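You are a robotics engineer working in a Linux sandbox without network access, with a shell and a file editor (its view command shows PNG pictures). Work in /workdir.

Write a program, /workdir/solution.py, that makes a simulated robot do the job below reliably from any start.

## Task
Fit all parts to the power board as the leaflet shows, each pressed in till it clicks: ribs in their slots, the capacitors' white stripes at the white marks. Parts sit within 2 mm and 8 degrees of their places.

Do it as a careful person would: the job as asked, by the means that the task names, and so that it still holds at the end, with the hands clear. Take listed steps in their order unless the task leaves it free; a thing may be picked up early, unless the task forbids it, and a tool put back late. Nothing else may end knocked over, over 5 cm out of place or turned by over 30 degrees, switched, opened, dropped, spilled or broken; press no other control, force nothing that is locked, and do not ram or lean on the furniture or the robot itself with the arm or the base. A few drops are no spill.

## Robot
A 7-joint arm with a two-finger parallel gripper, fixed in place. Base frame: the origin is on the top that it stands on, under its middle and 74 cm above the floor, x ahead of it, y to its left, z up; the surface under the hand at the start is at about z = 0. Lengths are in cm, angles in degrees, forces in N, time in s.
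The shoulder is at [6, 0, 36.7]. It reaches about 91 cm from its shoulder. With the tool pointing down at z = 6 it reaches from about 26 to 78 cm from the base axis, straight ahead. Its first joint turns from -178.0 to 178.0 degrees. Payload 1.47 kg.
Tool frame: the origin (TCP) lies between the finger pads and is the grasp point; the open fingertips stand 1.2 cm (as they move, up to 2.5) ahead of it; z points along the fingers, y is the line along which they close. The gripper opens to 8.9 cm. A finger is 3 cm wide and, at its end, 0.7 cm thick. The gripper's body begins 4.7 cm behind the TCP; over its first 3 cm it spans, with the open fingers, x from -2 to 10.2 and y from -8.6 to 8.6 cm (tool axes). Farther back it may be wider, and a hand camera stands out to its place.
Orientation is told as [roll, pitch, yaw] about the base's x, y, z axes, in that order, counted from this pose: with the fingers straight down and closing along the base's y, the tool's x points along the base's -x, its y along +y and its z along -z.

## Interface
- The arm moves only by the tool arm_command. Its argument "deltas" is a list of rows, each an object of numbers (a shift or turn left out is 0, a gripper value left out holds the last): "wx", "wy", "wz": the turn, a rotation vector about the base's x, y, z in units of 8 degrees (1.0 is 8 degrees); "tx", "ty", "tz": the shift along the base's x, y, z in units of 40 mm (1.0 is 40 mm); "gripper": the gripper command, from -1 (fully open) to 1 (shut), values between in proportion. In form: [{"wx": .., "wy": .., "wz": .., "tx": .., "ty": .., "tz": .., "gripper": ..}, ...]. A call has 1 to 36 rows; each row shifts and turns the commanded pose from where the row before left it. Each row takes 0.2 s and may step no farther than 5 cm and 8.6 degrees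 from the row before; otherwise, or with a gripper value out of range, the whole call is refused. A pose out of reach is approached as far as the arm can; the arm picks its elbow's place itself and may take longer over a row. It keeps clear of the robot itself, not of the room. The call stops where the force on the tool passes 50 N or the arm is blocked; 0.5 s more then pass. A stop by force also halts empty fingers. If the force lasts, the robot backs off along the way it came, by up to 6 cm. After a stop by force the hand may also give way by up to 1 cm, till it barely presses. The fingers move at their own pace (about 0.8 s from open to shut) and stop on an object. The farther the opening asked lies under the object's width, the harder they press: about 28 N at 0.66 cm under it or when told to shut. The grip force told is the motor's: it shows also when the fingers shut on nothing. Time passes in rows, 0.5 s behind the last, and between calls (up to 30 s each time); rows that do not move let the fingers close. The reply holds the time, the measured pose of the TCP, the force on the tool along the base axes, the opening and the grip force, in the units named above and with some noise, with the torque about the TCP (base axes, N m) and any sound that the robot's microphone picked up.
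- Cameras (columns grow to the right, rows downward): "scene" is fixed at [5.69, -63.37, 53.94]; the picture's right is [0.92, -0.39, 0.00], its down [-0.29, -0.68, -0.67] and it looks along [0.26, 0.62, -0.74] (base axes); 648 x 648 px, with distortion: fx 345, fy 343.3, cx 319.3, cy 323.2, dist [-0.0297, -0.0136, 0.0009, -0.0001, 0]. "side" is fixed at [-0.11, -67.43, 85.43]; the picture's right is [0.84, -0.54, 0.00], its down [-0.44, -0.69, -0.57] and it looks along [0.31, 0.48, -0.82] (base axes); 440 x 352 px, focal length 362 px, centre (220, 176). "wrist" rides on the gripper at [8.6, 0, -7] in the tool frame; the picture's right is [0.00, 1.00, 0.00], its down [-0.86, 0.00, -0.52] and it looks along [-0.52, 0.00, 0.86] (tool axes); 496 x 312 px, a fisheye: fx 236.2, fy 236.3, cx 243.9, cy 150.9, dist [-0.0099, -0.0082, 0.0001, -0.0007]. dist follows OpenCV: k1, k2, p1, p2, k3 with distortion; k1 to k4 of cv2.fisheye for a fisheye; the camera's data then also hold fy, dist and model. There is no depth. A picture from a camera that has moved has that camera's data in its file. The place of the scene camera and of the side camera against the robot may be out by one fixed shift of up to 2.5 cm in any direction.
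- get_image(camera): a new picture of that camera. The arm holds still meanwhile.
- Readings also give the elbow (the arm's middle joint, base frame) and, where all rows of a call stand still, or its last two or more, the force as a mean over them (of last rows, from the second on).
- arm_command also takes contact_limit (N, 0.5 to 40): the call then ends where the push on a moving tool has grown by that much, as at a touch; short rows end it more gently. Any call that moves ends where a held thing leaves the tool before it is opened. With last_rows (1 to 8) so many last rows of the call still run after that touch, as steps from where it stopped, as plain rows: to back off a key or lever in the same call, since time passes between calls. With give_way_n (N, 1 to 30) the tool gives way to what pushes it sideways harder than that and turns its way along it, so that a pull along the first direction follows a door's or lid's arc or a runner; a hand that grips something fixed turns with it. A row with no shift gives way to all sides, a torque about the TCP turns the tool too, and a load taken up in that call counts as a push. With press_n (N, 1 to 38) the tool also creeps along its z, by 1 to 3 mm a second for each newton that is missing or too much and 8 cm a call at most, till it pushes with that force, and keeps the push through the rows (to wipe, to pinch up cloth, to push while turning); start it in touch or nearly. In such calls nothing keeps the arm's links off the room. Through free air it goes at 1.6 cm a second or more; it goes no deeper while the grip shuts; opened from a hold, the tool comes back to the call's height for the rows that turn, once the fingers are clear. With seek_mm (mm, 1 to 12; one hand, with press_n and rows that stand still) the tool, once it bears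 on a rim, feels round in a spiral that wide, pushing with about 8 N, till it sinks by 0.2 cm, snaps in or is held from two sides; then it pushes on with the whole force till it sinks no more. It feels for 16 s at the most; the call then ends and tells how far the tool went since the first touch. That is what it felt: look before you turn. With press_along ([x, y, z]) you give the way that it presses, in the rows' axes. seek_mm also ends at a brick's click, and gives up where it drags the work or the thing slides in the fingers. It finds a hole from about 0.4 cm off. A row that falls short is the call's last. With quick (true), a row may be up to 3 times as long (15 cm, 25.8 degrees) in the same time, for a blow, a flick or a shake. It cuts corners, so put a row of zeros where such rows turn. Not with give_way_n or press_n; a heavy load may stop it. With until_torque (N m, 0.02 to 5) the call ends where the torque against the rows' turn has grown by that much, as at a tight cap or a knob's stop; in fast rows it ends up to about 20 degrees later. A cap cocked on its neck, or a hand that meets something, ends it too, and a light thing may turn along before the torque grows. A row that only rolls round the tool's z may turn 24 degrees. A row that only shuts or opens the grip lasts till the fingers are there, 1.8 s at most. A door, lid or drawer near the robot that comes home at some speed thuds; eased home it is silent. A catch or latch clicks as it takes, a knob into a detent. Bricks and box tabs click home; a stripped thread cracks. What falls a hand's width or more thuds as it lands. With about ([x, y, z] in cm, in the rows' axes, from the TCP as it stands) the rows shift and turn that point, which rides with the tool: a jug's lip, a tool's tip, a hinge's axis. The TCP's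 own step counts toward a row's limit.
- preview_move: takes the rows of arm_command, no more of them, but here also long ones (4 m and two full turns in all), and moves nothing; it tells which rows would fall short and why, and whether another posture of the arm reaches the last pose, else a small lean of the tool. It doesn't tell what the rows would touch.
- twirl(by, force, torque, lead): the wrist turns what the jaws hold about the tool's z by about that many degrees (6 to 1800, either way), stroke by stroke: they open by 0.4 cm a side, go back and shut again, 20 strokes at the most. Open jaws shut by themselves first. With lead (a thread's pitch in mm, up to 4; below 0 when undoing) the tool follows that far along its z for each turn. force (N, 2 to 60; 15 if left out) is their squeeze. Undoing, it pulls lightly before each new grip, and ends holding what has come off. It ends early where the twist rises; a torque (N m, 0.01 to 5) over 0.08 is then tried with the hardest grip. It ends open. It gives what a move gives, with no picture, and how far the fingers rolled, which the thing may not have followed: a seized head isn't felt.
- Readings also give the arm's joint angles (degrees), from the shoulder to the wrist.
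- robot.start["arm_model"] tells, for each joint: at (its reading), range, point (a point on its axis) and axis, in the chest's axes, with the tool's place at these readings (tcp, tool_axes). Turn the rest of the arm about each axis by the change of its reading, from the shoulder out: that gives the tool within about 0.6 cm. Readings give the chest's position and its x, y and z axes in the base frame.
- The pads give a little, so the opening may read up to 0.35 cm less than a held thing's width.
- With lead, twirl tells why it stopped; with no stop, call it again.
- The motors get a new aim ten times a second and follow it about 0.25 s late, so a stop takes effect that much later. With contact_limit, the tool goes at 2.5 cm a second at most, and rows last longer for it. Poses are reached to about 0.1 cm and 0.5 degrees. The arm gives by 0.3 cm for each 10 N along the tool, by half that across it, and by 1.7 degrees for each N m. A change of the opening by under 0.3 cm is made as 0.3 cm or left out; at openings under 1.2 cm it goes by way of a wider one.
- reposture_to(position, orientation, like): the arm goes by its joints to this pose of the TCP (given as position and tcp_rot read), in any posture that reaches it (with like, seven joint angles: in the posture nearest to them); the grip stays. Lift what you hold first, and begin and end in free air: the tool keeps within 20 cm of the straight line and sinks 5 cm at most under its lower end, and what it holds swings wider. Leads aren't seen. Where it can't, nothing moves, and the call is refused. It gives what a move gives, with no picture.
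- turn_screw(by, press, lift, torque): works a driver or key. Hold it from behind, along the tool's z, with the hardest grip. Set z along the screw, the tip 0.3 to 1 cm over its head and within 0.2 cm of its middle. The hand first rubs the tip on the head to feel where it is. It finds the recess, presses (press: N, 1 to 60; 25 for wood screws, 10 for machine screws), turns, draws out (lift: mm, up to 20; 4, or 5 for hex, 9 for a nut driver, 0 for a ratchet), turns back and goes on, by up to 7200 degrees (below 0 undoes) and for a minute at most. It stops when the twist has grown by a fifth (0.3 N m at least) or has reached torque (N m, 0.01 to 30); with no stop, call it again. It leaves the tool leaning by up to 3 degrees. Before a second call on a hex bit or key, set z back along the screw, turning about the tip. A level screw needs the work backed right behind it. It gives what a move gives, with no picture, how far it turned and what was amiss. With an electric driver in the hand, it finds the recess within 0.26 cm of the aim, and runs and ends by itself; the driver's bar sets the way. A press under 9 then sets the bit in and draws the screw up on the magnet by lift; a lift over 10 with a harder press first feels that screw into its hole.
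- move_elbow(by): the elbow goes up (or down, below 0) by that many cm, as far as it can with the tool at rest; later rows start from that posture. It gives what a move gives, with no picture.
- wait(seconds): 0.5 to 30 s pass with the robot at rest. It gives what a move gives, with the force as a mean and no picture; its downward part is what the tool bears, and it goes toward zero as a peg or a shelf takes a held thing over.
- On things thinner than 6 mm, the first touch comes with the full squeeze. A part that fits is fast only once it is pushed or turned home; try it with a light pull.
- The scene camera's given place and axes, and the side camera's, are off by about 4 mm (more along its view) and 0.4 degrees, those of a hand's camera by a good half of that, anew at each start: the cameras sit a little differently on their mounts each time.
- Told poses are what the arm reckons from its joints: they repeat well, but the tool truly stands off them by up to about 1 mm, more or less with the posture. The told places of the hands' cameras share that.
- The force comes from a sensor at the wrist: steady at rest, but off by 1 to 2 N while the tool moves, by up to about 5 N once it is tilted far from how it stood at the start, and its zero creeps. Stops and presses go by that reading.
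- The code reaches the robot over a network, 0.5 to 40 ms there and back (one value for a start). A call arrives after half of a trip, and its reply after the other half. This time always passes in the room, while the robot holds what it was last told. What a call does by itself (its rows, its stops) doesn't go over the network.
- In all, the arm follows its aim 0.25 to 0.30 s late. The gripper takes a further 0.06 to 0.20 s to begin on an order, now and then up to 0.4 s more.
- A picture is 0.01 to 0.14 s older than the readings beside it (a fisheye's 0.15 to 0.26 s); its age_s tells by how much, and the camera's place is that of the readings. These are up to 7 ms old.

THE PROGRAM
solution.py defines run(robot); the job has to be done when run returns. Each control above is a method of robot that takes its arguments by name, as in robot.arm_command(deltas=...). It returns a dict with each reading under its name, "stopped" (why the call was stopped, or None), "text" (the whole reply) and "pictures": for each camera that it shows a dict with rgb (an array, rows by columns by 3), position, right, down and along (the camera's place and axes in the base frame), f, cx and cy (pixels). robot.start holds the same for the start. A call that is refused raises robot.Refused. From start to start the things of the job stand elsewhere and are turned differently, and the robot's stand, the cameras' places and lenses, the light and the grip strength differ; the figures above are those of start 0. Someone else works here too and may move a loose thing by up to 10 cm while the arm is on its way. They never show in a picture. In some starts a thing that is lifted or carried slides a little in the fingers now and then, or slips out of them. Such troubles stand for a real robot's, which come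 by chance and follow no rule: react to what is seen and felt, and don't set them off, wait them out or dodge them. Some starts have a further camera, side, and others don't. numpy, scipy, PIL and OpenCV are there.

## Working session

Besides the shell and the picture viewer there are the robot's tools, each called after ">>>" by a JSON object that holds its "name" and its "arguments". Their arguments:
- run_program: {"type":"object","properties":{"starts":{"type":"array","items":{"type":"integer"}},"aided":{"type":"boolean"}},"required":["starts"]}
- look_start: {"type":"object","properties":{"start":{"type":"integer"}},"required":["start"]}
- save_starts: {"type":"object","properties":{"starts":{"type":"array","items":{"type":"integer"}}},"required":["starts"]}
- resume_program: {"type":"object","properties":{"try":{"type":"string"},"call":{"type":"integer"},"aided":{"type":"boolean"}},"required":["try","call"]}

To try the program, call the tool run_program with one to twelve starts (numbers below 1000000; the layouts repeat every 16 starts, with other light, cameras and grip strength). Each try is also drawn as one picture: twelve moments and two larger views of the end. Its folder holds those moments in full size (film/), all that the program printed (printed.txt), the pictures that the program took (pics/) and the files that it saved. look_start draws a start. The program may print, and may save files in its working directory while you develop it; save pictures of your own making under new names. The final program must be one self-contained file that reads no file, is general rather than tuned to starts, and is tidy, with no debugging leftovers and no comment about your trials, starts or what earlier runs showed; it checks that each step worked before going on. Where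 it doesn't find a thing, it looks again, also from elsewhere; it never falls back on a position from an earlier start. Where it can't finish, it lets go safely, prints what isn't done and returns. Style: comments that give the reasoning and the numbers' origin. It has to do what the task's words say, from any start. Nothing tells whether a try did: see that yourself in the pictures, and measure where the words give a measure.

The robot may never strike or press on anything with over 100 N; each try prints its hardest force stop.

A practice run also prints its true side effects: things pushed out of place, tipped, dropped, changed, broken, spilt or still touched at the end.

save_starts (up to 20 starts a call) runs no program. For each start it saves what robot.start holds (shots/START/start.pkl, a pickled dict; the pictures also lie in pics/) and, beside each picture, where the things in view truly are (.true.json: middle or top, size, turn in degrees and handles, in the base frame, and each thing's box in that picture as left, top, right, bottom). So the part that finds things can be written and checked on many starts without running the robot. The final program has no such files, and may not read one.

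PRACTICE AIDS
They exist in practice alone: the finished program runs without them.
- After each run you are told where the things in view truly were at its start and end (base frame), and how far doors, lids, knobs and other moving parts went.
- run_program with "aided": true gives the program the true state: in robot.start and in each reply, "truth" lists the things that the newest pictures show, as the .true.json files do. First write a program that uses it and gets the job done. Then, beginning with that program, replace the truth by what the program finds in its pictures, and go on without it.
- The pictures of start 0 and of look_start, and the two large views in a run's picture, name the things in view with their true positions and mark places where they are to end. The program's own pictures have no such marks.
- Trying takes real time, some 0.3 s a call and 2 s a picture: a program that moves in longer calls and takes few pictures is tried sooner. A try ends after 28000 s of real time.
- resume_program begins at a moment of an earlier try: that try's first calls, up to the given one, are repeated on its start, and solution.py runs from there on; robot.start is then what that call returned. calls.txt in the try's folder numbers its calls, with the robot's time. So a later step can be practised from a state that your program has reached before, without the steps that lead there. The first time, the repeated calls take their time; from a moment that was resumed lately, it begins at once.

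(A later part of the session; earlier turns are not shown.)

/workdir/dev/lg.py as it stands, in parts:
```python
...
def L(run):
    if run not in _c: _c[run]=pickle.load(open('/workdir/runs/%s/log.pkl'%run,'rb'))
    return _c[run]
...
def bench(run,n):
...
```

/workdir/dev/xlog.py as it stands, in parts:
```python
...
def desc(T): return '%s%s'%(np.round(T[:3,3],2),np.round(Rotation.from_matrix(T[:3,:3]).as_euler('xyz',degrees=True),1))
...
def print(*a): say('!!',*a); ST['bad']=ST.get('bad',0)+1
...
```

>>> {"name": "run_program", "arguments": {"starts": [64,65,66,67,68,69,70,71,72,73,74,75], "aided": true}}

```text
start 64: the program ran to its end; ended at 1797 s after 1130 calls; force stops 0; side effects: none; picture: runs/026_start64/film.png
truly, at the start (base frame, cm): capacitor middle [31.8, 11.7, 1.5], turned 72.0 degrees; capacitor middle [45.6, -7.7, 1.5], turned 94.0 degrees; capacitor middle [39.0, -9.4, 3.4], turned -15.0 degrees; capacitor middle [41.2, 4.7, 1.5], turned 167.0 degrees; ring choke middle [53.8, 0.9, 0.9], turned -88.0 degrees; relay middle [12.4, -24.4, 1.3], turned -110.0 degrees; relay middle [27.9, -13.9, 1.8], turned -102.0 degrees; control card middle [26.6, -59.8, 3.2], turned -120.0 degrees; driver card middle [29.8, -54.3, 3.2], turned -120.0 degrees; orange fuse middle [26.0, -52.0, 2.6], turned -120.0 degrees; orange fuse middle [19.3, -55.6, 2.6], turned -120.0 degrees; yellow fuse middle [22.8, -57.6, 2.6], turned -120.0 degrees; orange fuse middle [22.6, -50.0, 2.6], turned -120.0 degrees; short terminal block middle [44.1, -38.3, 1.1], turned 140.0 degrees; long terminal block middle [16.8, -32.1, 0.8], turned 107.0 degrees; kitting block middle [22.6, -53.8, 1.4], turned -120.0 degrees
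truly, at the end (base frame, cm): capacitor middle [38.9, -28.2, 4.9], turned -90.0 degrees; capacitor middle [38.9, -32.4, 4.9], turned -90.0 degrees; capacitor middle [38.9, -19.8, 4.9], turned -92.0 degrees; capacitor middle [38.9, -24.0, 4.9], turned -90.0 degrees; ring choke middle [38.9, -37.6, 4.8], turned 90.0 degrees; relay middle [34.0, -20.2, 4.3], turned -90.0 degrees; relay middle [34.0, -24.6, 4.3], turned -90.0 degrees; control card middle [34.0, -30.4, 4.7], turned -90.0 degrees; driver card middle [34.0, -37.0, 4.7], turned -90.0 degrees; orange fuse middle [30.9, -19.8, 4.1], turned 90.0 degrees; orange fuse middle [28.2, -19.8, 4.1], turned 90.0 degrees; yellow fuse middle [30.9, -24.6, 4.1], turned -90.0 degrees; orange fuse middle [28.2, -24.6, 4.1], turned -90.0 degrees; short terminal block middle [29.8, -31.2, 3.9], turned -90.0 degrees; long terminal block middle [29.8, -37.0, 3.9], turned -90.0 degrees; power board leaflet middle [58.2, -29.0, 13.3], turned -90.0 degrees
END fitted 15 troubles 3 sim 1798 real 2263

start 65: the program ran to its end; ended at 1678 s after 1079 calls; force stops 0; side effects: none; picture: runs/026_start65/film.png
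truly, at the start (base frame, cm): capacitor middle [54.4, -17.1, 1.5], turned -5.0 degrees; capacitor middle [48.6, 0.7, 1.5], turned -70.0 degrees; capacitor middle [42.7, -18.3, 1.5], turned 123.0 degrees; capacitor middle [46.9, 5.3, 1.5], turned 160.0 degrees; ring choke middle [30.1, 5.1, 1.4], turned -157.0 degrees; relay middle [23.6, -5.3, 1.3], turned -45.0 degrees; relay middle [56.5, -6.0, 1.3], turned 100.0 degrees; control card middle [12.1, -47.9, 3.2], turned -112.0 degrees; driver card middle [14.6, -42.0, 3.2], turned -112.0 degrees; orange fuse middle [10.5, -40.3, 2.6], turned -112.0 degrees; orange fuse middle [4.3, -44.7, 2.6], turned -112.0 degrees; yellow fuse middle [8.0, -46.2, 2.6], turned -112.0 degrees; orange fuse middle [6.8, -38.8, 2.6], turned -112.0 degrees; short terminal block middle [10.9, -15.2, 0.8], turned 11.0 degrees; long terminal block middle [27.6, -34.6, 1.1], turned -131.0 degrees; power board leaflet middle [41.8, -40.4, 13.3], turned -135.0 degrees
truly, at the end (base frame, cm): capacitor middle [25.8, -29.2, 4.9], turned -134.0 degrees; capacitor middle [34.7, -20.3, 4.9], turned -136.0 degrees; capacitor middle [28.8, -26.2, 4.9], turned -135.0 degrees; capacitor middle [31.7, -23.3, 4.9], turned -133.0 degrees; ring choke middle [22.1, -32.9, 4.8], turned 45.0 degrees; relay middle [27.8, -20.2, 4.3], turned -135.0 degrees; relay middle [30.9, -17.1, 4.3], turned -135.0 degrees; control card middle [23.8, -24.3, 4.7], turned -135.0 degrees; driver card middle [19.1, -29.0, 4.8], turned -135.0 degrees; orange fuse middle [27.1, -12.7, 4.1], turned 45.0 degrees; orange fuse middle [29.1, -14.6, 4.2], turned 44.0 degrees; yellow fuse middle [25.6, -18.0, 4.1], turned 45.0 degrees; orange fuse middle [23.7, -16.1, 4.2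], turned 45.0 degrees; short terminal block middle [20.2, -21.9, 3.9], turned -135.0 degrees; long terminal block middle [16.1, -26.0, 3.9], turned -135.0 degrees; power board leaflet middle [42.0, -41.0, 13.3], turned -136.0 degrees
END fitted 15 troubles 0 sim 1678 real 2230

start 66: the program ran to its end; ended at 2305 s after 1446 calls; force stops 0; side effects: none; picture: runs/026_start66/film.png
truly, at the start (base frame, cm): capacitor middle [65.6, -43.0, 1.5], turned 20.0 degrees; capacitor middle [48.6, -51.8, 1.5], turned -178.0 degrees; capacitor middle [48.6, -47.0, 1.5], turned -125.0 degrees; capacitor middle [54.2, -17.5, 1.5], turned 87.0 degrees; ring choke middle [63.4, -51.9, 0.9], turned -81.0 degrees; relay middle [36.1, -24.6, 1.6], turned 81.0 degrees; relay middle [35.5, -15.0, 1.3], turned -170.0 degrees; control card middle [-1.1, -30.2, 3.2], turned 153.0 degrees; driver card middle [4.7, -33.1, 3.2], turned 153.0 degrees; orange fuse middle [6.7, -29.2, 2.6], turned 153.0 degrees; orange fuse middle [2.8, -22.7, 2.6], turned 153.0 degrees; yellow fuse middle [0.9, -26.3, 2.6], turned 153.0 degrees; orange fuse middle [8.5, -25.6, 2.6], turned 153.0 degrees; short terminal block middle [-3.4, -24.9, 1.3], turned -99.0 degrees; long terminal block middle [22.2, -18.5, 0.8], turned -92.0 degrees; power board leaflet middle [20.8, -53.9, 13.3], turned 172.0 degrees
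truly, at the end (base frame, cm): capacitor middle [27.6, -38.9, 4.9], turned 180.0 degrees; capacitor middle [36.0, -38.9, 4.9], turned 180.0 degrees; capacitor middle [40.1, -38.8, 4.9], turned -178.0 degrees; capacitor middle [31.8, -38.9, 4.9], turned 179.0 degrees; ring choke middle [22.4, -38.9, 4.8], turned -180.0 degrees; relay middle [39.8, -34.0, 4.3], turned 180.0 degrees; relay middle [35.4, -34.0, 4.3], turned -180.0 degrees; control card middle [29.6, -34.0, 4.7], turned 180.0 degrees; driver card middle [22.9, -34.0, 4.8], turned -180.0 degrees; orange fuse middle [40.2, -30.9, 4.1], turned 0.0 degrees; orange fuse middle [35.4, -28.2, 4.2], turned 0.0 degrees; yellow fuse middle [35.4, -30.9, 4.1], turned 0.0 degrees; orange fuse middle [40.2, -28.2, 4.1], turned 180.0 degrees; short terminal block middle [28.8, -29.8, 3.9], turned -180.0 degrees; long terminal block middle [23.0, -29.8, 3.9], turned -180.0 degrees; power board leaflet middle [20.8, -53.9, 13.3], turned 172.0 degrees
END fitted 15 troubles 6 sim 2305 real 2706

start 67: the program ran to its end; ended at 1793 s after 1119 calls; force stops 0; side effects: none; picture: runs/026_start67/film.png
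truly, at the start (base frame, cm): capacitor middle [30.6, 76.3, 1.5], turned 61.0 degrees; capacitor middle [50.3, 67.6, 1.5], turned -11.0 degrees; capacitor middle [39.7, 62.9, 1.5], turned 93.0 degrees; capacitor middle [19.5, 65.7, 3.4], turned -94.0 degrees; ring choke middle [44.8, 51.5, 0.9], turned -22.0 degrees; relay middle [22.0, 57.6, 3.0], turned 40.0 degrees; relay middle [24.3, 47.6, 1.6], turned 153.0 degrees; control card middle [32.0, 13.7, 3.2], turned -90.0 degrees; driver card middle [32.0, 20.1, 3.2], turned -90.0 degrees; orange fuse middle [27.6, 20.1, 2.6], turned -90.0 degrees; orange fuse middle [23.6, 13.7, 2.6], turned -90.0 degrees; yellow fuse middle [27.6, 13.7, 2.6], turned -90.0 degrees; orange fuse middle [23.6, 20.1, 2.6], turned -90.0 degrees; short terminal block middle [18.3, 29.2, 0.8], turned -63.0 degrees; long terminal block middle [21.3, 37.6, 0.8], turned -114.0 degrees; power board leaflet middle [58.2, 41.0, 13.3], turned -90.0 degrees
truly, at the end (base frame, cm): capacitor middle [38.9, 46.0, 4.9], turned -90.0 degrees; capacitor middle [38.8, 37.6, 4.9], turned -90.0 degrees; capacitor middle [38.9, 41.8, 5.0], turned -88.0 degrees; capacitor middle [38.8, 50.2, 4.9], turned -89.0 degrees; ring choke middle [38.9, 32.4, 4.8], turned 90.0 degrees; relay middle [34.0, 49.8, 4.4], turned -91.0 degrees; relay middle [34.0, 45.4, 4.3], turned -90.0 degrees; control card middle [34.0, 39.6, 4.7], turned -90.0 degrees; driver card middle [34.0, 33.0, 4.7], turned -90.0 degrees; orange fuse middle [30.9, 50.2, 4.1], turned 89.0 degrees; orange fuse middle [28.2, 45.4, 4.2], turned 90.0 degrees; yellow fuse middle [30.9, 45.4, 4.1], turned 90.0 degrees; orange fuse middle [28.2, 50.2, 4.2], turned 90.0 degrees; short terminal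 block middle [29.8, 38.8, 3.9], turned -90.0 degrees; long terminal block middle [29.8, 33.0, 3.9], turned -90.0 degrees; power board leaflet middle [58.2, 41.0, 13.3], turned -90.0 degrees
END fitted 15 troubles 8 sim 1793 real 2311

start 68: the program ran to its end; ended at 1513 s after 992 calls; force stops 0; side effects: none; picture: runs/026_start68/film.png
truly, at the start (base frame, cm): capacitor middle [67.6, -45.0, 1.5], turned 167.0 degrees; capacitor middle [54.8, -39.0, 3.4], turned 125.0 degrees; capacitor middle [47.0, -40.1, 2.2], turned 77.0 degrees; capacitor middle [59.0, -32.8, 3.4], turned 150.0 degrees; ring choke middle [38.6, -17.8, 0.9], turned -180.0 degrees; relay middle [69.2, -33.2, 1.3], turned -43.0 degrees; relay middle [45.5, -18.4, 1.3], turned -137.0 degrees; control card middle [-0.8, -41.2, 3.2], turned 164.0 degrees; driver card middle [5.4, -43.0, 3.2], turned 164.0 degrees; orange fuse middle [6.6, -38.8, 2.6], turned 164.0 degrees; orange fuse middle [1.6, -33.1, 2.6], turned 164.0 degrees; yellow fuse middle [0.5, -37.0, 2.6], turned 164.0 degrees; orange fuse middle [7.8, -34.9, 2.6], turned 164.0 degrees; short terminal block middle [23.7, -24.7, 0.8], turned -89.0 degrees; long terminal block middle [26.4, -44.8, 0.8], turned -73.0 degrees; kitting block middle [54.8, -32.8, 1.3], turned -180.0 degrees
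truly, at the end (base frame, cm): capacitor middle [31.8, -38.9, 4.9], turned 178.0 degrees; capacitor middle [36.0, -38.9, 4.9], turned 180.0 degrees; capacitor middle [27.6, -38.9, 4.9], turned -179.0 degrees; capacitor middle [40.2, -38.9, 4.9], turned 179.0 degrees; ring choke middle [22.4, -38.9, 4.8], turned 0.0 degrees; relay middle [35.4, -34.1, 4.3], turned 180.0 degrees; relay middle [39.8, -34.0, 4.3], turned -180.0 degrees; control card middle [29.6, -34.0, 4.7], turned -180.0 degrees; driver card middle [23.0, -34.0, 4.7], turned -180.0 degrees; orange fuse middle [40.2, -30.9, 4.1], turned 180.0 degrees; orange fuse middle [35.4, -28.2, 4.2], turned 0.0 degrees; yellow fuse middle [35.4, -30.9, 4.1], turned 180.0 degrees; orange fuse middle [40.2, -28.2, 4.1], turned 0.0 degrees; short terminal block middle [28.8, -29.8, 3.9], turned 180.0 degrees; long terminal block middle [23.0, -29.8, 3.9], turned 180.0 degrees; power board leaflet middle [31.0, -58.2, 13.3], turned 180.0 degrees
END fitted 15 troubles 4 sim 1513 real 1976

start 69: the program ran to its end; ended at 1449 s after 936 calls; force stops 0; side effects: none; picture: runs/026_start69/film.png
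truly, at the start (base frame, cm): capacitor middle [80.5, 29.2, 1.5], turned -56.0 degrees; capacitor middle [73.6, 24.8, 1.5], turned 71.0 degrees; capacitor middle [60.3, 22.7, 3.4], turned -58.0 degrees; capacitor middle [71.5, 38.6, 1.5], turned 6.0 degrees; ring choke middle [55.3, 17.4, 1.2], turned 57.0 degrees; relay middle [32.0, 10.7, 1.3], turned 101.0 degrees; relay middle [38.9, 25.5, 1.3], turned 171.0 degrees; control card middle [29.4, -18.4, 3.2], turned -126.0 degrees; driver card middle [33.2, -13.2, 3.2], turned -126.0 degrees; orange fuse middle [29.5, -10.6, 2.6], turned -126.0 degrees; orange fuse middle [22.6, -13.5, 2.6], turned -126.0 degrees; yellow fuse middle [25.8, -15.8, 2.6], turned -126.0 degrees; orange fuse middle [26.3, -8.3, 2.6], turned -126.0 degrees; short terminal block middle [29.1, 15.9, 0.8], turned -26.0 degrees; long terminal block middle [26.6, 1.0, 0.8], turned -8.0 degrees; power board leaflet middle [59.3, -12.2, 13.3], turned -130.0 degrees
truly, at the end (base frame, cm): capacitor middle [47.0, -0.9, 4.9], turned -135.0 degrees; capacitor middle [52.9, 5.0, 4.9], turned -135.0 degrees; capacitor middle [55.9, 8.0, 4.9], turned -136.0 degrees; capacitor middle [50.0, 2.0, 5.0], turned -134.0 degrees; ring choke middle [43.3, -4.6, 4.8], turned -135.0 degrees; relay middle [52.2, 11.1, 4.3], turned -136.0 degrees; relay middle [49.1, 8.0, 4.3], turned -135.0 degrees; control card middle [45.0, 4.0, 4.7], turned -135.0 degrees; driver card middle [40.3, -0.7, 4.7], turned -135.0 degrees; orange fuse middle [50.3, 13.7, 4.1], turned 45.0 degrees; orange fuse middle [48.4, 15.5, 4.1], turned 45.0 degrees; yellow fuse middle [46.9, 10.2, 4.2], turned 45.0 degrees; orange fuse middle [45.0, 12.2, 4.1], turned -135.0 degrees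; short terminal block middle [41.4, 6.3, 3.9], turned -135.0 degrees; long terminal block middle [37.3, 2.2, 3.9], turned -135.0 degrees; power board leaflet middle [59.3, -12.2, 13.3], turned -130.0 degrees
END fitted 15 troubles 2 sim 1449 real 1826

start 70: the program ran to its end; ended at 1545 s after 1016 calls; force stops 0; side effects: none; picture: runs/026_start70/film.png
truly, at the start (base frame, cm): capacitor middle [71.7, -44.4, 1.5], turned 17.0 degrees; capacitor middle [66.1, -50.9, 1.5], turned -19.0 degrees; capacitor middle [53.4, -45.5, 1.5], turned -71.0 degrees; capacitor middle [76.5, -32.4, 1.5], turned -45.0 degrees; ring choke middle [54.4, -22.7, 1.5], turned -147.0 degrees; relay middle [65.9, -21.7, 1.6], turned 12.0 degrees; relay middle [44.5, -20.7, 1.3], turned -83.0 degrees; control card middle [10.8, -30.5, 3.2], turned -153.0 degrees; driver card middle [16.5, -27.7, 3.2], turned -153.0 degrees; orange fuse middle [14.5, -23.7, 2.6], turned -153.0 degrees; orange fuse middle [7.0, -23.0, 2.6], turned -153.0 degrees; yellow fuse middle [8.8, -26.6, 2.6], turned -153.0 degrees; orange fuse middle [12.7, -20.1, 2.6], turned -153.0 degrees; short terminal block middle [17.1, -31.3, 1.4], turned 79.0 degrees; long terminal block middle [4.2, -56.7, 0.8], turned -5.0 degrees; kitting block middle [10.7, -23.3, 1.4], turned -153.0 degrees
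truly, at the end (base frame, cm): capacitor middle [36.8, -38.9, 4.9], turned 179.0 degrees; capacitor middle [32.6, -38.8, 5.0], turned -180.0 degrees; capacitor middle [41.0, -38.9, 4.9], turned 180.0 degrees; capacitor middle [45.2, -38.9, 4.9], turned -180.0 degrees; ring choke middle [27.4, -38.9, 4.8], turned -180.0 degrees; relay middle [40.4, -34.0, 4.3], turned -180.0 degrees; relay middle [44.8, -34.0, 4.3], turned -180.0 degrees; control card middle [34.6, -33.9, 4.7], turned -180.0 degrees; driver card middle [28.0, -34.0, 4.7], turned -180.0 degrees; orange fuse middle [45.2, -30.9, 4.1], turned 0.0 degrees; orange fuse middle [45.2, -28.2, 4.1], turned -180.0 degrees; yellow fuse middle [40.4, -30.9, 4.1], turned 0.0 degrees; orange fuse middle [40.4, -28.2, 4.1], turned -179.0 degrees; short terminal block middle [33.8, -29.8, 3.9], turned 180.0 degrees; long terminal block middle [28.0, -29.8, 3.9], turned -180.0 degrees; power board leaflet middle [37.2, -57.1, 13.3], turned -180.0 degrees
END fitted 15 troubles 0 sim 1545 real 2031

start 71: the program ran to its end; ended at 1646 s after 1023 calls; force stops 0; side effects: none; picture: runs/026_start71/film.png
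truly, at the start (base frame, cm): capacitor middle [61.9, -54.2, 1.5], turned 148.0 degrees; capacitor middle [56.6, -47.3, 1.5], turned -171.0 degrees; capacitor middle [47.3, -45.0, 1.5], turned -34.0 degrees; capacitor middle [71.7, -31.2, 1.5], turned -15.0 degrees; ring choke middle [64.7, -41.2, 0.9], turned -173.0 degrees; relay middle [65.8, -18.5, 1.3], turned 2.0 degrees; relay middle [55.0, -19.9, 1.3], turned -87.0 degrees; control card middle [-1.3, -33.8, 3.2], turned 162.0 degrees; driver card middle [4.8, -35.8, 3.2], turned 162.0 degrees; orange fuse middle [6.2, -31.5, 2.6], turned 162.0 degrees; orange fuse middle [1.3, -25.8, 2.6], turned 162.0 degrees; yellow fuse middle [0.1, -29.6, 2.6], turned 162.0 degrees; orange fuse middle [7.4, -27.7, 2.6], turned 162.0 degrees; short terminal block middle [20.3, -44.6, 0.8], turned 163.0 degrees; long terminal block middle [12.4, -27.7, 1.3], turned 94.0 degrees; power board leaflet middle [31.0, -58.2, 13.3], turned 180.0 degrees
truly, at the end (base frame, cm): capacitor middle [27.6, -38.9, 4.9], turned -178.0 degrees; capacitor middle [36.0, -38.9, 4.9], turned -179.0 degrees; capacitor middle [40.2, -38.9, 4.9], turned -179.0 degrees; capacitor middle [31.8, -38.9, 4.9], turned -179.0 degrees; ring choke middle [22.4, -38.9, 4.8], turned 0.0 degrees; relay middle [65.8, -18.5, 1.3], turned 2.0 degrees; relay middle [39.8, -34.1, 4.3], turned 180.0 degrees; control card middle [29.6, -34.0, 4.7], turned -180.0 degrees; driver card middle [23.0, -34.0, 4.7], turned 180.0 degrees; orange fuse middle [40.2, -30.9, 4.1], turned 0.0 degrees; orange fuse middle [35.4, -28.2, 4.1], turned 0.0 degrees; yellow fuse middle [35.4, -30.9, 4.1], turned 0.0 degrees; orange fuse middle [40.2, -28.2, 4.1], turned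 0.0 degrees; short terminal block middle [28.8, -29.8, 3.9], turned 180.0 degrees; long terminal block middle [23.0, -29.8, 3.9], turned 180.0 degrees; power board leaflet middle [31.0, -58.2, 13.3], turned 180.0 degrees
END fitted 14 troubles 224 sim 1646 real 2190

start 72: the program ran to its end; ended at 1905 s after 1247 calls; force stops 0; side effects: none; picture: runs/026_start72/film.png
truly, at the start (base frame, cm): capacitor middle [73.6, 19.1, 1.5], turned -173.0 degrees; capacitor middle [81.2, 6.5, 1.5], turned 100.0 degrees; capacitor middle [65.9, -1.2, 1.5], turned -46.0 degrees; capacitor middle [65.6, 29.0, 1.5], turned -23.0 degrees; ring choke middle [32.3, 2.5, 0.9], turned 99.0 degrees; relay middle [42.8, 12.9, 1.3], turned -24.0 degrees; relay middle [39.2, 26.1, 1.3], turned -140.0 degrees; control card middle [25.7, -20.3, 3.2], turned -132.0 degrees; driver card middle [30.0, -15.6, 3.2], turned -132.0 degrees; orange fuse middle [26.7, -12.6, 2.6], turned -132.0 degrees; orange fuse middle [19.4, -14.7, 2.6], turned -132.0 degrees; yellow fuse middle [22.4, -17.4, 2.6], turned -132.0 degrees; orange fuse middle [23.7, -9.9, 2.6], turned -132.0 degrees; short terminal block middle [36.6, -21.9, 0.8], turned -141.0 degrees; long terminal block middle [58.2, -6.1, 0.8], turned -25.0 degrees; kitting block middle [61.9, 15.5, 1.3], turned -135.0 degrees
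truly, at the end (base frame, cm): capacitor middle [52.9, -2.1, 4.9], turned -134.0 degrees; capacitor middle [47.0, -8.0, 4.9], turned -132.0 degrees; capacitor middle [49.9, -5.0, 4.9], turned -136.0 degrees; capacitor middle [55.9, 0.9, 5.0], turned -136.0 degrees; ring choke middle [43.3, -11.7, 4.8], turned 45.0 degrees; relay middle [49.1, 1.0, 4.3], turned -134.0 degrees; relay middle [52.2, 4.0, 4.4], turned -135.0 degrees; control card middle [45.0, -3.1, 4.7], turned -135.0 degrees; driver card middle [40.3, -7.8, 4.7], turned -135.0 degrees; orange fuse middle [50.3, 6.6, 4.1], turned 45.0 degrees; orange fuse middle [45.0, 5.1, 4.1], turned -135.0 degrees; yellow fuse middle [46.9, 3.2, 4.2], turned 45.0 degrees; orange fuse middle [48.3, 8.5, 4.1], turned -135.0 degrees; short terminal block middle [41.4, -0.7, 3.9], turned -135.0 degrees; long terminal block middle [37.3, -4.8, 3.9], turned -135.0 degrees; power board leaflet middle [62.0, -20.5, 13.3], turned -135.0 degrees
END fitted 15 troubles 6 sim 1905 real 2326

start 73: the program ran to its end; ended at 1626 s after 1063 calls; force stops 0; side effects: none; picture: runs/026_start73/film.png
truly, at the start (base frame, cm): capacitor middle [32.1, 66.6, 1.5], turned 57.0 degrees; capacitor middle [39.0, 54.8, 3.4], turned -145.0 degrees; capacitor middle [35.0, 46.2, 1.5], turned -90.0 degrees; capacitor middle [25.4, 69.7, 1.5], turned -100.0 degrees; ring choke middle [22.3, 28.9, 0.9], turned 89.0 degrees; relay middle [12.8, 57.0, 1.3], turned -53.0 degrees; relay middle [19.4, 39.2, 1.3], turned -68.0 degrees; control card middle [37.6, 4.7, 3.2], turned -97.0 degrees; driver card middle [38.4, 11.0, 3.2], turned -97.0 degrees; orange fuse middle [34.0, 11.6, 2.6], turned -97.0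 degrees; orange fuse middle [29.2, 5.7, 2.6], turned -97.0 degrees; yellow fuse middle [33.2, 5.2, 2.6], turned -97.0 degrees; orange fuse middle [30.0, 12.1, 2.6], turned -97.0 degrees; short terminal block middle [22.5, 19.5, 0.8], turned -173.0 degrees; long terminal block middle [41.2, -5.6, 0.8], turned -28.0 degrees; kitting block middle [32.8, 54.8, 1.3], turned -90.0 degrees
truly, at the end (base frame, cm): capacitor middle [38.9, 36.0, 4.9], turned -89.0 degrees; capacitor middle [38.9, 40.2, 4.9], turned -90.0 degrees; capacitor middle [38.9, 27.6, 4.9], turned -88.0 degrees; capacitor middle [38.9, 31.8, 4.9], turned -91.0 degrees; ring choke middle [38.9, 22.4, 4.8], turned 90.0 degrees; relay middle [34.0, 35.4, 4.3], turned -90.0 degrees; relay middle [34.0, 39.8, 4.3], turned -91.0 degrees; control card middle [34.0, 29.6, 4.7], turned -90.0 degrees; driver card middle [34.0, 23.0, 4.7], turned -90.0 degrees; orange fuse middle [30.9, 40.2, 4.2], turned 90.0 degrees; orange fuse middle [28.2, 35.4, 4.1], turned 90.0 degrees; yellow fuse middle [30.9, 35.4, 4.1], turned 90.0 degrees; orange fuse middle [28.2, 40.2, 4.1], turned 90.0 degrees; short terminal block middle [29.8, 28.8, 3.9], turned -90.0 degrees; long terminal block middle [29.8, 23.0, 3.9], turned -90.0 degrees; power board leaflet middle [55.2, 30.3, 13.3], turned -86.0 degrees
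END fitted 15 troubles 2 sim 1626 real 2059

start 74: the program ran to its end; ended at 1644 s after 1063 calls; force stops 0; side effects: none; picture: runs/026_start74/film.png
truly, at the start (base frame, cm): capacitor middle [81.7, 16.4, 1.5], turned 94.0 degrees; capacitor middle [72.7, 17.6, 1.9], turned -6.0 degrees; capacitor middle [70.7, 13.7, 1.5], turned 19.0 degrees; capacitor middle [79.4, 35.3, 1.5], turned -138.0 degrees; ring choke middle [58.6, 20.7, 1.7], turned 24.0 degrees; relay middle [44.7, 32.4, 1.3], turned 83.0 degrees; relay middle [46.5, 23.3, 1.3], turned -166.0 degrees; control card middle [30.0, -10.8, 3.2], turned -128.0 degrees; driver card middle [33.9, -5.7, 3.2], turned -128.0 degrees; orange fuse middle [30.4, -3.0, 2.6], turned -128.0 degrees; orange fuse middle [23.3, -5.6, 2.6], turned -128.0 degrees; yellow fuse middle [26.5, -8.0, 2.6], turned -128.0 degrees; orange fuse middle [27.2, -0.5, 2.6], turned -128.0 degrees; short terminal block middle [38.1, 19.1, 0.8], turned 29.0 degrees; long terminal block middle [33.3, 6.3, 1.1], turned 122.0 degrees; power board leaflet middle [66.6, -8.6, 13.3], turned -135.0 degrees
truly, at the end (base frame, cm): capacitor middle [53.5, 5.6, 4.9], turned -134.0 degrees; capacitor middle [59.4, 11.5, 4.9], turned -136.0 degrees; capacitor middle [56.5, 8.6, 4.9], turned -135.0 degrees; capacitor middle [50.5, 2.6, 4.9], turned -136.0 degrees; ring choke middle [46.9, -1.1, 4.8], turned -135.0 degrees; relay middle [55.7, 14.6, 4.4], turned -135.0 degrees; relay middle [52.6, 11.6, 4.3], turned -135.0 degrees; control card middle [48.5, 7.5, 4.7], turned -135.0 degrees; driver card middle [43.8, 2.8, 4.8], turned -135.0 degrees; orange fuse middle [53.8, 17.2, 4.1], turned 45.0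 degrees; orange fuse middle [48.5, 15.7, 4.1], turned -135.0 degrees; yellow fuse middle [50.4, 13.8, 4.1], turned -134.0 degrees; orange fuse middle [51.9, 19.1, 4.1], turned 46.0 degrees; short terminal block middle [45.0, 9.9, 3.9], turned -135.0 degrees; long terminal block middle [40.9, 5.8, 3.9], turned -135.0 degrees; power board leaflet middle [66.6, -8.6, 13.3], turned -135.0 degrees
END fitted 15 troubles 3 sim 1644 real 2095

start 75: the program ran to its end; ended at 1861 s after 1195 calls; force stops 0; side effects: none; picture: runs/026_start75/film.png
truly, at the start (base frame, cm): capacitor middle [76.4, -37.1, 1.5], turned -64.0 degrees; capacitor middle [63.2, -27.4, 3.4], turned 134.0 degrees; capacitor middle [58.6, -44.6, 1.5], turned -178.0 degrees; capacitor middle [75.1, -23.4, 1.5], turned -10.0 degrees; ring choke middle [65.8, -40.1, 0.9], turned 166.0 degrees; relay middle [50.3, -19.1, 1.3], turned -158.0 degrees; relay middle [47.7, -44.2, 1.6], turned -124.0 degrees; control card middle [11.4, -26.6, 3.2], turned 164.0 degrees; driver card middle [17.5, -28.4, 3.2], turned 164.0 degrees; orange fuse middle [18.7, -24.1, 2.6], turned 164.0 degrees; orange fuse middle [13.7, -18.5, 2.6], turned 164.0 degrees; yellow fuse middle [12.6, -22.4, 2.6], turned 164.0 degrees; orange fuse middle [19.9, -20.3, 2.6], turned 164.0 degrees; short terminal block middle [43.7, -15.7, 0.8], turned -162.0 degrees; long terminal block middle [29.6, -11.5, 0.8], turned 23.0 degrees; copper winding middle [-1.5, -31.3, 0.7], turned 180.0 degrees
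truly, at the end (base frame, cm): capacitor middle [46.0, -38.9, 4.9], turned -179.0 degrees; capacitor middle [50.2, -38.9, 4.9], turned -179.0 degrees; capacitor middle [37.6, -38.9, 4.9], turned -178.0 degrees; capacitor middle [41.8, -38.9, 4.9], turned 180.0 degrees; ring choke middle [32.4, -38.9, 4.8], turned 0.0 degrees; relay middle [49.8, -34.0, 4.3], turned 180.0 degrees; relay middle [45.4, -34.0, 4.3], turned 180.0 degrees; control card middle [39.6, -34.0, 4.7], turned 180.0 degrees; driver card middle [33.0, -34.1, 4.7], turned 180.0 degrees; orange fuse middle [50.2, -30.9, 4.1], turned 1.0 degrees; orange fuse middle [45.4, -28.2, 4.1], turned 0.0 degrees; yellow fuse middle [45.4, -30.9, 4.2], turned 0.0 degrees; orange fuse middle [50.2, -28.2, 4.1], turned 0.0 degrees; short terminal block middle [38.8, -29.8, 3.9], turned 180.0 degrees; long terminal block middle [33.0, -29.8, 3.9], turned 180.0 degrees; power board leaflet middle [41.0, -58.2, 13.3], turned 180.0 degrees
END fitted 15 troubles 8 sim 1861 real 2301
```

```bash
cd /workdir; grep -h '!!' runs/026_start*/log.txt | cut -c6-70 | sort | uniq -c | sort -rn | head -30; grep -n "SOCKET 5" -A200 runs/026_start71/log.txt | grep -v "No view from there" | cut -c1-200 | head -60
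```

```text
    184 !! No view from there: no free way
     27 !! No close look: can't get a view
     12 !! All parts are fitted.
     11 !! capacitor: the held thing left the tool; the commanded pose is
      8 !! control card: no free way
      6 !! ring choke: the fingers can't get at it
      4 !! relay: the held thing left the tool; the commanded pose is now
      4 !! relay: can't get a view
      4 !! capacitor: out of reach
      3 !! short terminal block: the held thing left the tool; the comman
      3 !! long terminal block: the held thing left the tool; the command
      2 !! capacitor: it isn't where it was
      1 !! yellow fuse: it isn't where it was
      1 !! short terminal block: stopped in row 7: the held thing left th
      1 !! short terminal block: it isn't where it was
      1 !! ring choke: no free way
      1 !! relay: stopped in row 8: the held thing left the tool; the com
      1 !! orange fuse: it isn't where it was
      1 !! capacitor: stopped in row 8: the held thing left the tool; the
      1 !! capacitor: stopped in row 3: the held thing left the tool; the
      1 !! capacitor: it doesn't go down there
      1 !! GIVEN UP the relay can't be fitted
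123: 751 SOCKET 5 relay real 1097
124- 768 EXAMINE [ 55. -20.   1.] #81-83 relay ERR[-0.05 -0.1  -0.03] tilt 90/90 yaw -0 []
125- 768 TAKE relay at [ 55. -20.   1.] cost 8.1 w 2.8 mg 0.60 lean 45->45 table[ 42. -18.] up
126- 778   hover #84 moved [-0.09  0.   -0.  ] ERR[-0.14 -0.09 -0.03] tilt 90/90 yaw -0
127- 782   took w 2.81 grip 27
128- 794   hold #85 sh 0.14 e 0.92 tip 0 gain 0.98 d [ 0.1   0.07 -0.  ] ERR[ 0.01 -0.01  0.08] tilt 0/0 yaw -0 
129- 797   touch f [-0.  0.  0.] off [ 0.06 -0.04  0.05] 
130- 797   let go at [ 41.56 -17.54   1.95] f [-0. -0. -0.]
131- 800 TAKE relay at [ 42. -18.   2.] cost 1.2 w 2.8 mg 0.60 lean 0->0 board FINAL
132- 805   hover #86 moved [ 0.03 -0.1  -0.  ] ERR[-0.07 -0.1   0.  ] tilt 0/0 yaw 0
133- 809   took w 2.81 grip 28
134- 817   hold #87 sh 0.20 e 0.90 tip 0 gain 1.00 d [0.04 0.04 0.  ] ERR[-0.05  0.   -0.02] tilt 0/0 yaw 0 
135- 817   socket d [0.02 0.04] e 0.52
136- 822   touch f [ 0. -0.  1.] off [0.01 0.04 1.19] 
137- 824   press f [-2.  2.  9.] off [ 0.   -0.04  0.59] 
138- 830     heard: snap
139- 831   bear  10@0.72 17@0.69 16@0.32 19@0.14 2@0.14 side N 3 drift 0.09 rot 0.7
140- 831   let go at [ 39.75 -33.89   4.28] f [ 3. -2.  1.]
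141- 834 SOCKET 6 relay real 1190
142- 849 EXAMINE [ 52. -52.   1.] #88-90  []
143- 864 EXAMINE [ 17. -30.   3.] #91-93  []
144- 880 EXAMINE [35.  9.  3.] #94-96  []
152- 905 !! No close look: can't get a view
159- 905 !! relay: can't get a view
160- 905 !! No close look: can't get a view
167- 905 !! No close look: can't get a view
174- 930 !! No close look: can't get a view
181- 930 !! No close look: can't get a view
188- 930 !! relay: can't get a view
195- 930 !! No close look: can't get a view
202- 930 !! No close look: can't get a view
209- 930 !! No close look: can't get a view
216- 930 !! No close look: can't get a view
223- 930 !! relay: can't get a view
230- 930 !! No close look: can't get a view
237- 930 !! No close look: can't get a view
244- 930 !! No close look: can't get a view
251- 930 !! No close look: can't get a view
258- 930 !! relay: can't get a view
259- 930 !! GIVEN UP the relay can't be fitted
260- 936 SOCKET 7 control card real 1283
261- 936 TAKE control card at [ -1. -34.   3.] cost 2.5 w 0.2 mg 0.60 lean 0->0 board FINAL
262- 936 !! control card: no free way
269- 940 !! No close look: can't get a view
276- 940 !! No close look: can't get a view
277- 940 TAKE control card at [ -1. -34.   3.] cost 2.6 w 0.2 mg 0.60 lean 0->0 board FINAL
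278- 940 !! control card: no free way
285- 943 !! No close look: can't get a view
292- 943 !! No close look: can't get a view
293- 943 TAKE control card at [ -1. -34.   3.] cost 4.5 w 0.2 mg 0.60 lean 0->0 board FINAL
294- 943 !! control card: no free way
301- 946 !! No close look: can't get a view
308- 946 !! No close look: can't get a view
309- 946 TAKE control card at [ -1. -34.   3.] cost 4.6 w 0.2 mg 0.60 lean 0->0 board FINAL
310- 946 !! control card: no free way
317- 950 !! No close look: can't get a view
```

```bash
cd /workdir; for f in runs/026_start*/log.txt; do echo "$f $(grep -c 'STOP.*left the tool' $f)"; done | tr '\n' ' ' | sed 's/runs\///g;s/\/log.txt//g'; echo; grep -h -B2 -A3 "STOP.*left the tool" runs/026_start67/log.txt runs/026_start75/log.txt | grep -v '!!' | cut -c1-100 | head -64
```

```text
026_start64 2 026_start65 0 026_start66 6 026_start67 1 026_start68 2 026_start69 0 026_start70 0 026_start71 0 026_start72 5 026_start73 2 026_start74 0 026_start75 7 
1053   hover #119 moved [ 0.03  0.   -0.  ] ERR[-0.02 -0.01  0.  ] tilt 0/0 yaw 0
1057   took w 2.79 grip 28
1059    STOP stopped in row 8: the held thing left the tool; the commanded pose is now the measured 
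1059   let go at [12.03 45.59  4.28] f [-0. -0.  0.]
1072 EXAMINE [12. 46.  1.] #120-122 relay ERR[-0.07 -0.01  0.02] tilt 90/90 yaw -1 []
--
 232   hover #33 moved [-0.01  0.01 -0.  ] ERR[-0.12  0.05 -0.01] tilt 0/0 yaw -2
 237   took w 3.00 grip 28
 244    STOP the held thing left the tool; the commanded pose is now the measured one fill/insert/en
 244   let go at [ 57.49 -32.1    7.7 ] f [-0. -0.  0.]
 256 EXAMINE [ 57. -32.   2.] #34-36  []
--
 666   took w 3.00 grip 28
 671     heard: thud
 671    STOP the held thing left the tool; the commanded pose is now the measured one fill/set_down/
 671   let go at [ 22.14 -36.6    9.99] f [-0. -0.  0.]
 684 EXAMINE [ 22. -37.   2.] #82-84 capac ERR[-0.1  -0.06  0.02] tilt 90/90 yaw -2 []
--
 938   hover #106 moved [-0.1  -0.05  0.  ] ERR[-0.1  -0.05  0.  ] tilt 0/0 yaw 0
 942   took w 2.80 grip 28
 947    STOP the held thing left the tool; the commanded pose is now the measured one fill/insert/en
 947   let go at [ 49.41 -22.98   7.86] f [ 0. -0. -0.]
 960 EXAMINE [ 49. -23.   1.] #107-109 relay ERR[-0.1  -0.06  0.03] tilt 0/0 yaw -1 []
--
1454   hover #144 moved [-0.02  0.03 -0.  ] ERR[-0.02  0.03  0.  ] tilt 0/0 yaw 0
1458   took w 2.25 grip 27
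1475    STOP the held thing left the tool; the commanded pose is now the measured one fill/insert/en
1475   let go at [ 41.07 -23.65   5.89] f [-0.  0. -1.]
1486 EXAMINE [ 41. -24.   1.] #145-147  []
--
1549   hover #151 moved [-0.01  0.    0.  ] ERR[-0.09 -0.01 -0.06] tilt 90/90 yaw -0
1553   took w 2.25 grip 28
1560    STOP the held thing left the tool; the commanded pose is now the measured one fill/set_down/
1560   let go at [ 50.45 -11.07   2.13] f [-0.  0. -0.]
1572 EXAMINE [ 50. -11.   1.] #152-154  []
--
1607   hover #158 moved [-0.01 -0.04  0.  ] ERR[-0.04 -0.05 -0.07] tilt 90/90 yaw -1
1611   took w 2.25 grip 28
1613    STOP stopped in row 7: the held thing left the tool; the commanded pose is now the measured 
1613   let go at [ 48.46 -13.35   3.09] f [-0.  0. -1.]
1630 EXAMINE [ 48. -13.   1.] #159-161 short ERR[-0.08 -0.03 -0.06] tilt 90/90 yaw -1 []
--
1747   hover #169 moved [-0.06 -0.03 -0.  ] ERR[-0.08 -0.11 -0.06] tilt 90/90 yaw -0
1751   took w 3.25 grip 28
1758    STOP the held thing left the tool; the commanded pose is now the measured one fill/set_down/
1758   let go at [33.48 -9.97  3.19] f [-0.  0. -0.]
1773 EXAMINE [ 33. -10.   1.] #170-172 long  ERR[-0.01 -0.03 -0.07] tilt 90/90 yaw -1 []
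```

```bash
cd /workdir/dev; awk '$2>876 && $2<975' ../runs/026_start71/calls.txt | tr '\n' ';' | cut -c1-1200; echo; grep -n "^ 9[0-9][0-9]" ../runs/026_start71/log.txt | grep -v "No view\|No close" | sed -n '14,40p' | cut -c1-150;  cat > t119.py <<'E'
from lg import *
run='026_start71'
for n in (87,90,93,96,97,98):
    e=L(run)[n]; st=e[4]; print(n,e[0][-40:],e[2]['time_s'],desc(st['tool']),st['joints'].round())
b=bench(run,87); print([(x.hue,x.place.round(),round(float(x.strength),2)) for x in b.blobs if x.hue=='black'])
E
python3 t119.py
```

```text
575 878.6 s reposture_to;576 879.8 s arm_command;577 879.8 s get_image;578 884.2 s arm_command;579 885.7 s reposture_to;580 887.2 s reposture_to;581 890.1 s reposture_to;582 892.3 s reposture_to;583 895.3 s arm_command;584 895.3 s get_image;585 897.3 s arm_command;586 899.1 s arm_command;587 901.5 s arm_command;588 904.9 s reposture_to;589 910.1 s reposture_to;590 911.7 s reposture_to;591 912.7 s arm_command;592 912.7 s get_image;593 915.1 s reposture_to;594 917.4 s reposture_to;595 918.4 s arm_command;596 918.4 s get_image;597 920.5 s arm_command;598 923.1 s arm_command;599 924.7 s arm_command;600 926.3 s arm_command;601 928.0 s arm_command;602 929.0 s arm_command;603 930.5 s arm_command;604 936.2 s arm_command;605 939.8 s arm_command;606 943.0 s arm_command;607 946.4 s arm_command;608 950.5 s arm_command;609 954.8 s arm_command;610 959.1 s arm_command;611 963.0 s arm_command;612 967.4 s arm_command;613 969.5 s arm_command;614 970.6 s reposture_to;615 971.8 s reposture_to;616 974.0 s reposture_to;

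310: 946 !! control card: no free way
325: 950 TAKE control card at [ -1. -34.   3.] cost 4.9 w 0.2 mg 0.60 lean 30->30 board FINAL
326: 950 !! control card: no free way
341: 955 TAKE control card at [ -1. -34.   3.] cost 5.4 w 0.2 mg 0.60 lean 30->30 board FINAL
342: 955 !! control card: no free way
357: 959 TAKE control card at [ -1. -34.   3.] cost 5.7 w 0.2 mg 0.60 lean 30->30 board FINAL
358: 959 !! control card: no free way
373: 963 TAKE control card at [ -1. -34.   3.] cost 5.7 w 5.1 mg 0.10 lean 0->0 board FINAL
374: 963 !! control card: no free way
378: 997 EXAMINE [ -1. -34.   3.] #100-102 contr ERR[-0.02 -0.09 -0.01] tilt 0/0 yaw -0 []
379: 997 TAKE control card at [ -1. -34.   3.] cost 5.7 w 5.1 mg 0.10 lean 0->0 board FINAL
87 _fill2/fill/insert/enter/approach 817.1 [ 39.77 -33.95  10.19] rot [179.7   0.  -89.9] [-26.  26. -18. 126.  16.  30.  34.]
90 choose/examine/examine/look_at/look_from 848.6 [ 54.44 -49.52   6.78] rot [180.   13.   40.1] [-36.  69. -11.  54.  -3.  60. -79.]
93 choose/examine/examine/look_at/look_from 863.8 [ 18.35 -27.1    8.36] rot [180.   12.9  60. ] [  -5.   31.  -64.  146. -121.  -20.    0.]
96 choose/examine/examine/look_at/look_from 879.8 [32.37 11.07  9.  ] rot [-179.8   12.9  140. ] [  88.   33.  -68.  146. -126.  -23.   15.]
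97 choose/examine/examine/look_at/look_from 895.3 [-18.99 -25.89  14.42] rot [-179.8   14.9 -120. ] [112. -21. 116. 138.  21.  50. -28.]
98 choose/examine/examine/look_at/look_from 912.7 [ -9.19 -26.65  14.46] rot [-179.9   15.  -120. ] [152.  19.  85. 148. -25.  50.  20.]
[('black', array([ 58., -27.,   2.]), 0.24), ('black', array([ 52., -27.,   2.]), 0.21), ('black', array([ 54., -23.,   1.]), 0.13), ('black', array([ 55., -27.,   4.]), 0.12), ('black', array([ 59., -22.,   6.]), 0.05), ('black', array([ 59., -38.,   2.]), 0.19), ('black', array([ 62., -41.,   1.]), 0.1), ('black', array([ 64., -44.,   1.]), 0.04), ('black', array([ 51., -38.,   2.]), 0.22), ('black', array([ 49., -36.,   5.]), 0.09), ('black', array([ 56., -32.,   5.]), 0.05), ('black', array([ 42., -17.,   0.]), 0.05), ('black', array([ 43., -42.,   1.]), 0.17), ('black', array([ 46., -37.,   4.]), 0.08), ('black', array([ 50., -32.,   6.]), 0.06), ('black', array([ 52., -52.,   1.]), 0.33), ('black', array([ 45., -47.,   4.]), 0.07), ('black', array([ 63., -25.,   4.]), 0.24), ('black', array([ 44., -34.,   1.]), 0.2), ('black', array([ 44., -29.,   1.]), 0.19), ('black', array([ 59., -32.,   2.]), 0.14), ('black', array([ 47., -31.,   4.]), 0.05), ('black', array([ 47., -28.,   4.]), 0.05), ('black', array([ 17., -30.,   3.]), 0.25), ('black', array([ -7., -24.,   2.]), 0.23), ('black', array([  1., -32.,   4.]), 0.15), ('black', array([  5., -33.,   4.]), 0.14), ('black', array([  2., -29.,   4.]), 0.08), ('black', array([  2., -38.,   1.]), 0.08), ('black', array([ -9., -28.,   6.]), 0.06), ('black', array([ -2., -37.,   1.]), 0.05), ('black', array([-17., -23.,   2.]), 0.62), ('black', array([-21., -24.,   1.]), 0.39), ('black', array([34., 11.,  3.]), 0.36), ('black', array([35.,  9.,  3.]), 0.36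), ('black', array([60.,  7.,  3.]), 0.36), ('black', array([-17., -52.,   2.]), 0.3), ('black', array([ 66., -19.,   2.]), 0.26), ('black', array([57., 10.,  2.]), 0.24), ('black', array([65., -4.,  6.]), 0.23), ('black', array([ 21., -37.,   6.]), 0.15), ('black', array([-23., -30.,   2.]), 0.14), ('black', array([-17., -32.,   3.]), 0.11), ('black', array([ 21., -34.,   5.]), 0.09), ('black', array([-10., -31.,   6.]), 0.08), ('black', array([-18., -30.,   6.]), 0.07), ('black', array([ 10., -52.,   2.]), 0.07), ('black', array([-19., -33.,   5.]), 0.06), ('black', array([-13., -31.,   3.]), 0.06), ('black', array([-10., -32.,   3.]), 0.06), ('black', array([37., -3.,  6.]), 0.05), ('black', array([-14., -39.,   5.]), 0.04), ('black', array([  9., -67.,   3.]), 0.04)]
```

```bash
cd /workdir; for r in 017 023 025 026; do echo -n "$r: "; for f in runs/${r}_start*/log.txt; do s=${f#*start}; echo -n "${s%/*}:$(grep -c 'STOP.*left the tool' $f)/$(grep -c 'SLID$' $f)/$(grep -c "isn't where it was" $f)  "; done; echo; done; grep -h "took w" runs/026_start{66,72,75,65,70}/log.txt | awk '{print $NF}' | sort | uniq -c | tr '\n' ' '; echo;  grep -h "took w" runs/025_start*/log.txt | awk '{print $NF}' | sort | uniq -c | tr '\n' ' '; python3 - <<'E'
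import re,glob
for r in ('025','026'):
    d=[];c=[]
    for f in glob.glob('/workdir/runs/%s_start*/log.txt'%r):
        t0=None
        for l in open(f):
            if 'took w' in l: t0=int(l[:4])
            if 'STOP' in l and 'left the tool' in l: d.append(int(l[:4])-t0)
            if 'touch f' in l and t0: c.append(int(l[:4])-t0); t0=None
    print('\n',r,len(d),'carry s mean',sum(c)/len(c),len(c))
E
```

```text
017: 17:0/4/0  19:0/0/0  22:0/0/0  25:0/2/0  26:0/0/0  28:0/1/1  29:0/4/2  31:0/2/1  
023: 32:0/2/0  35:3/2/1  38:3/2/0  42:4/0/1  45:0/0/0  47:0/2/0  
025: 48:5/2/0  49:0/0/0  51:0/0/0  53:1/0/1  54:0/0/0  57:3/2/0  58:0/0/1  59:3/0/0  60:0/0/0  61:5/0/1  62:1/0/1  63:2/2/1  
026: 64:2/5/0  65:0/2/0  66:6/0/0  67:1/0/1  68:2/0/1  69:0/0/1  70:0/0/0  71:0/0/0  72:5/0/1  73:2/0/0  74:0/2/0  75:7/0/1  
      9 24       5 25       1 26      21 27     129 28       4 29 
     20 24       4 25      25 27     296 28       2 29 
 025 20 carry s mean 13.403076923076924 325

 026 25 carry s mean 16.304347826086957 345
```

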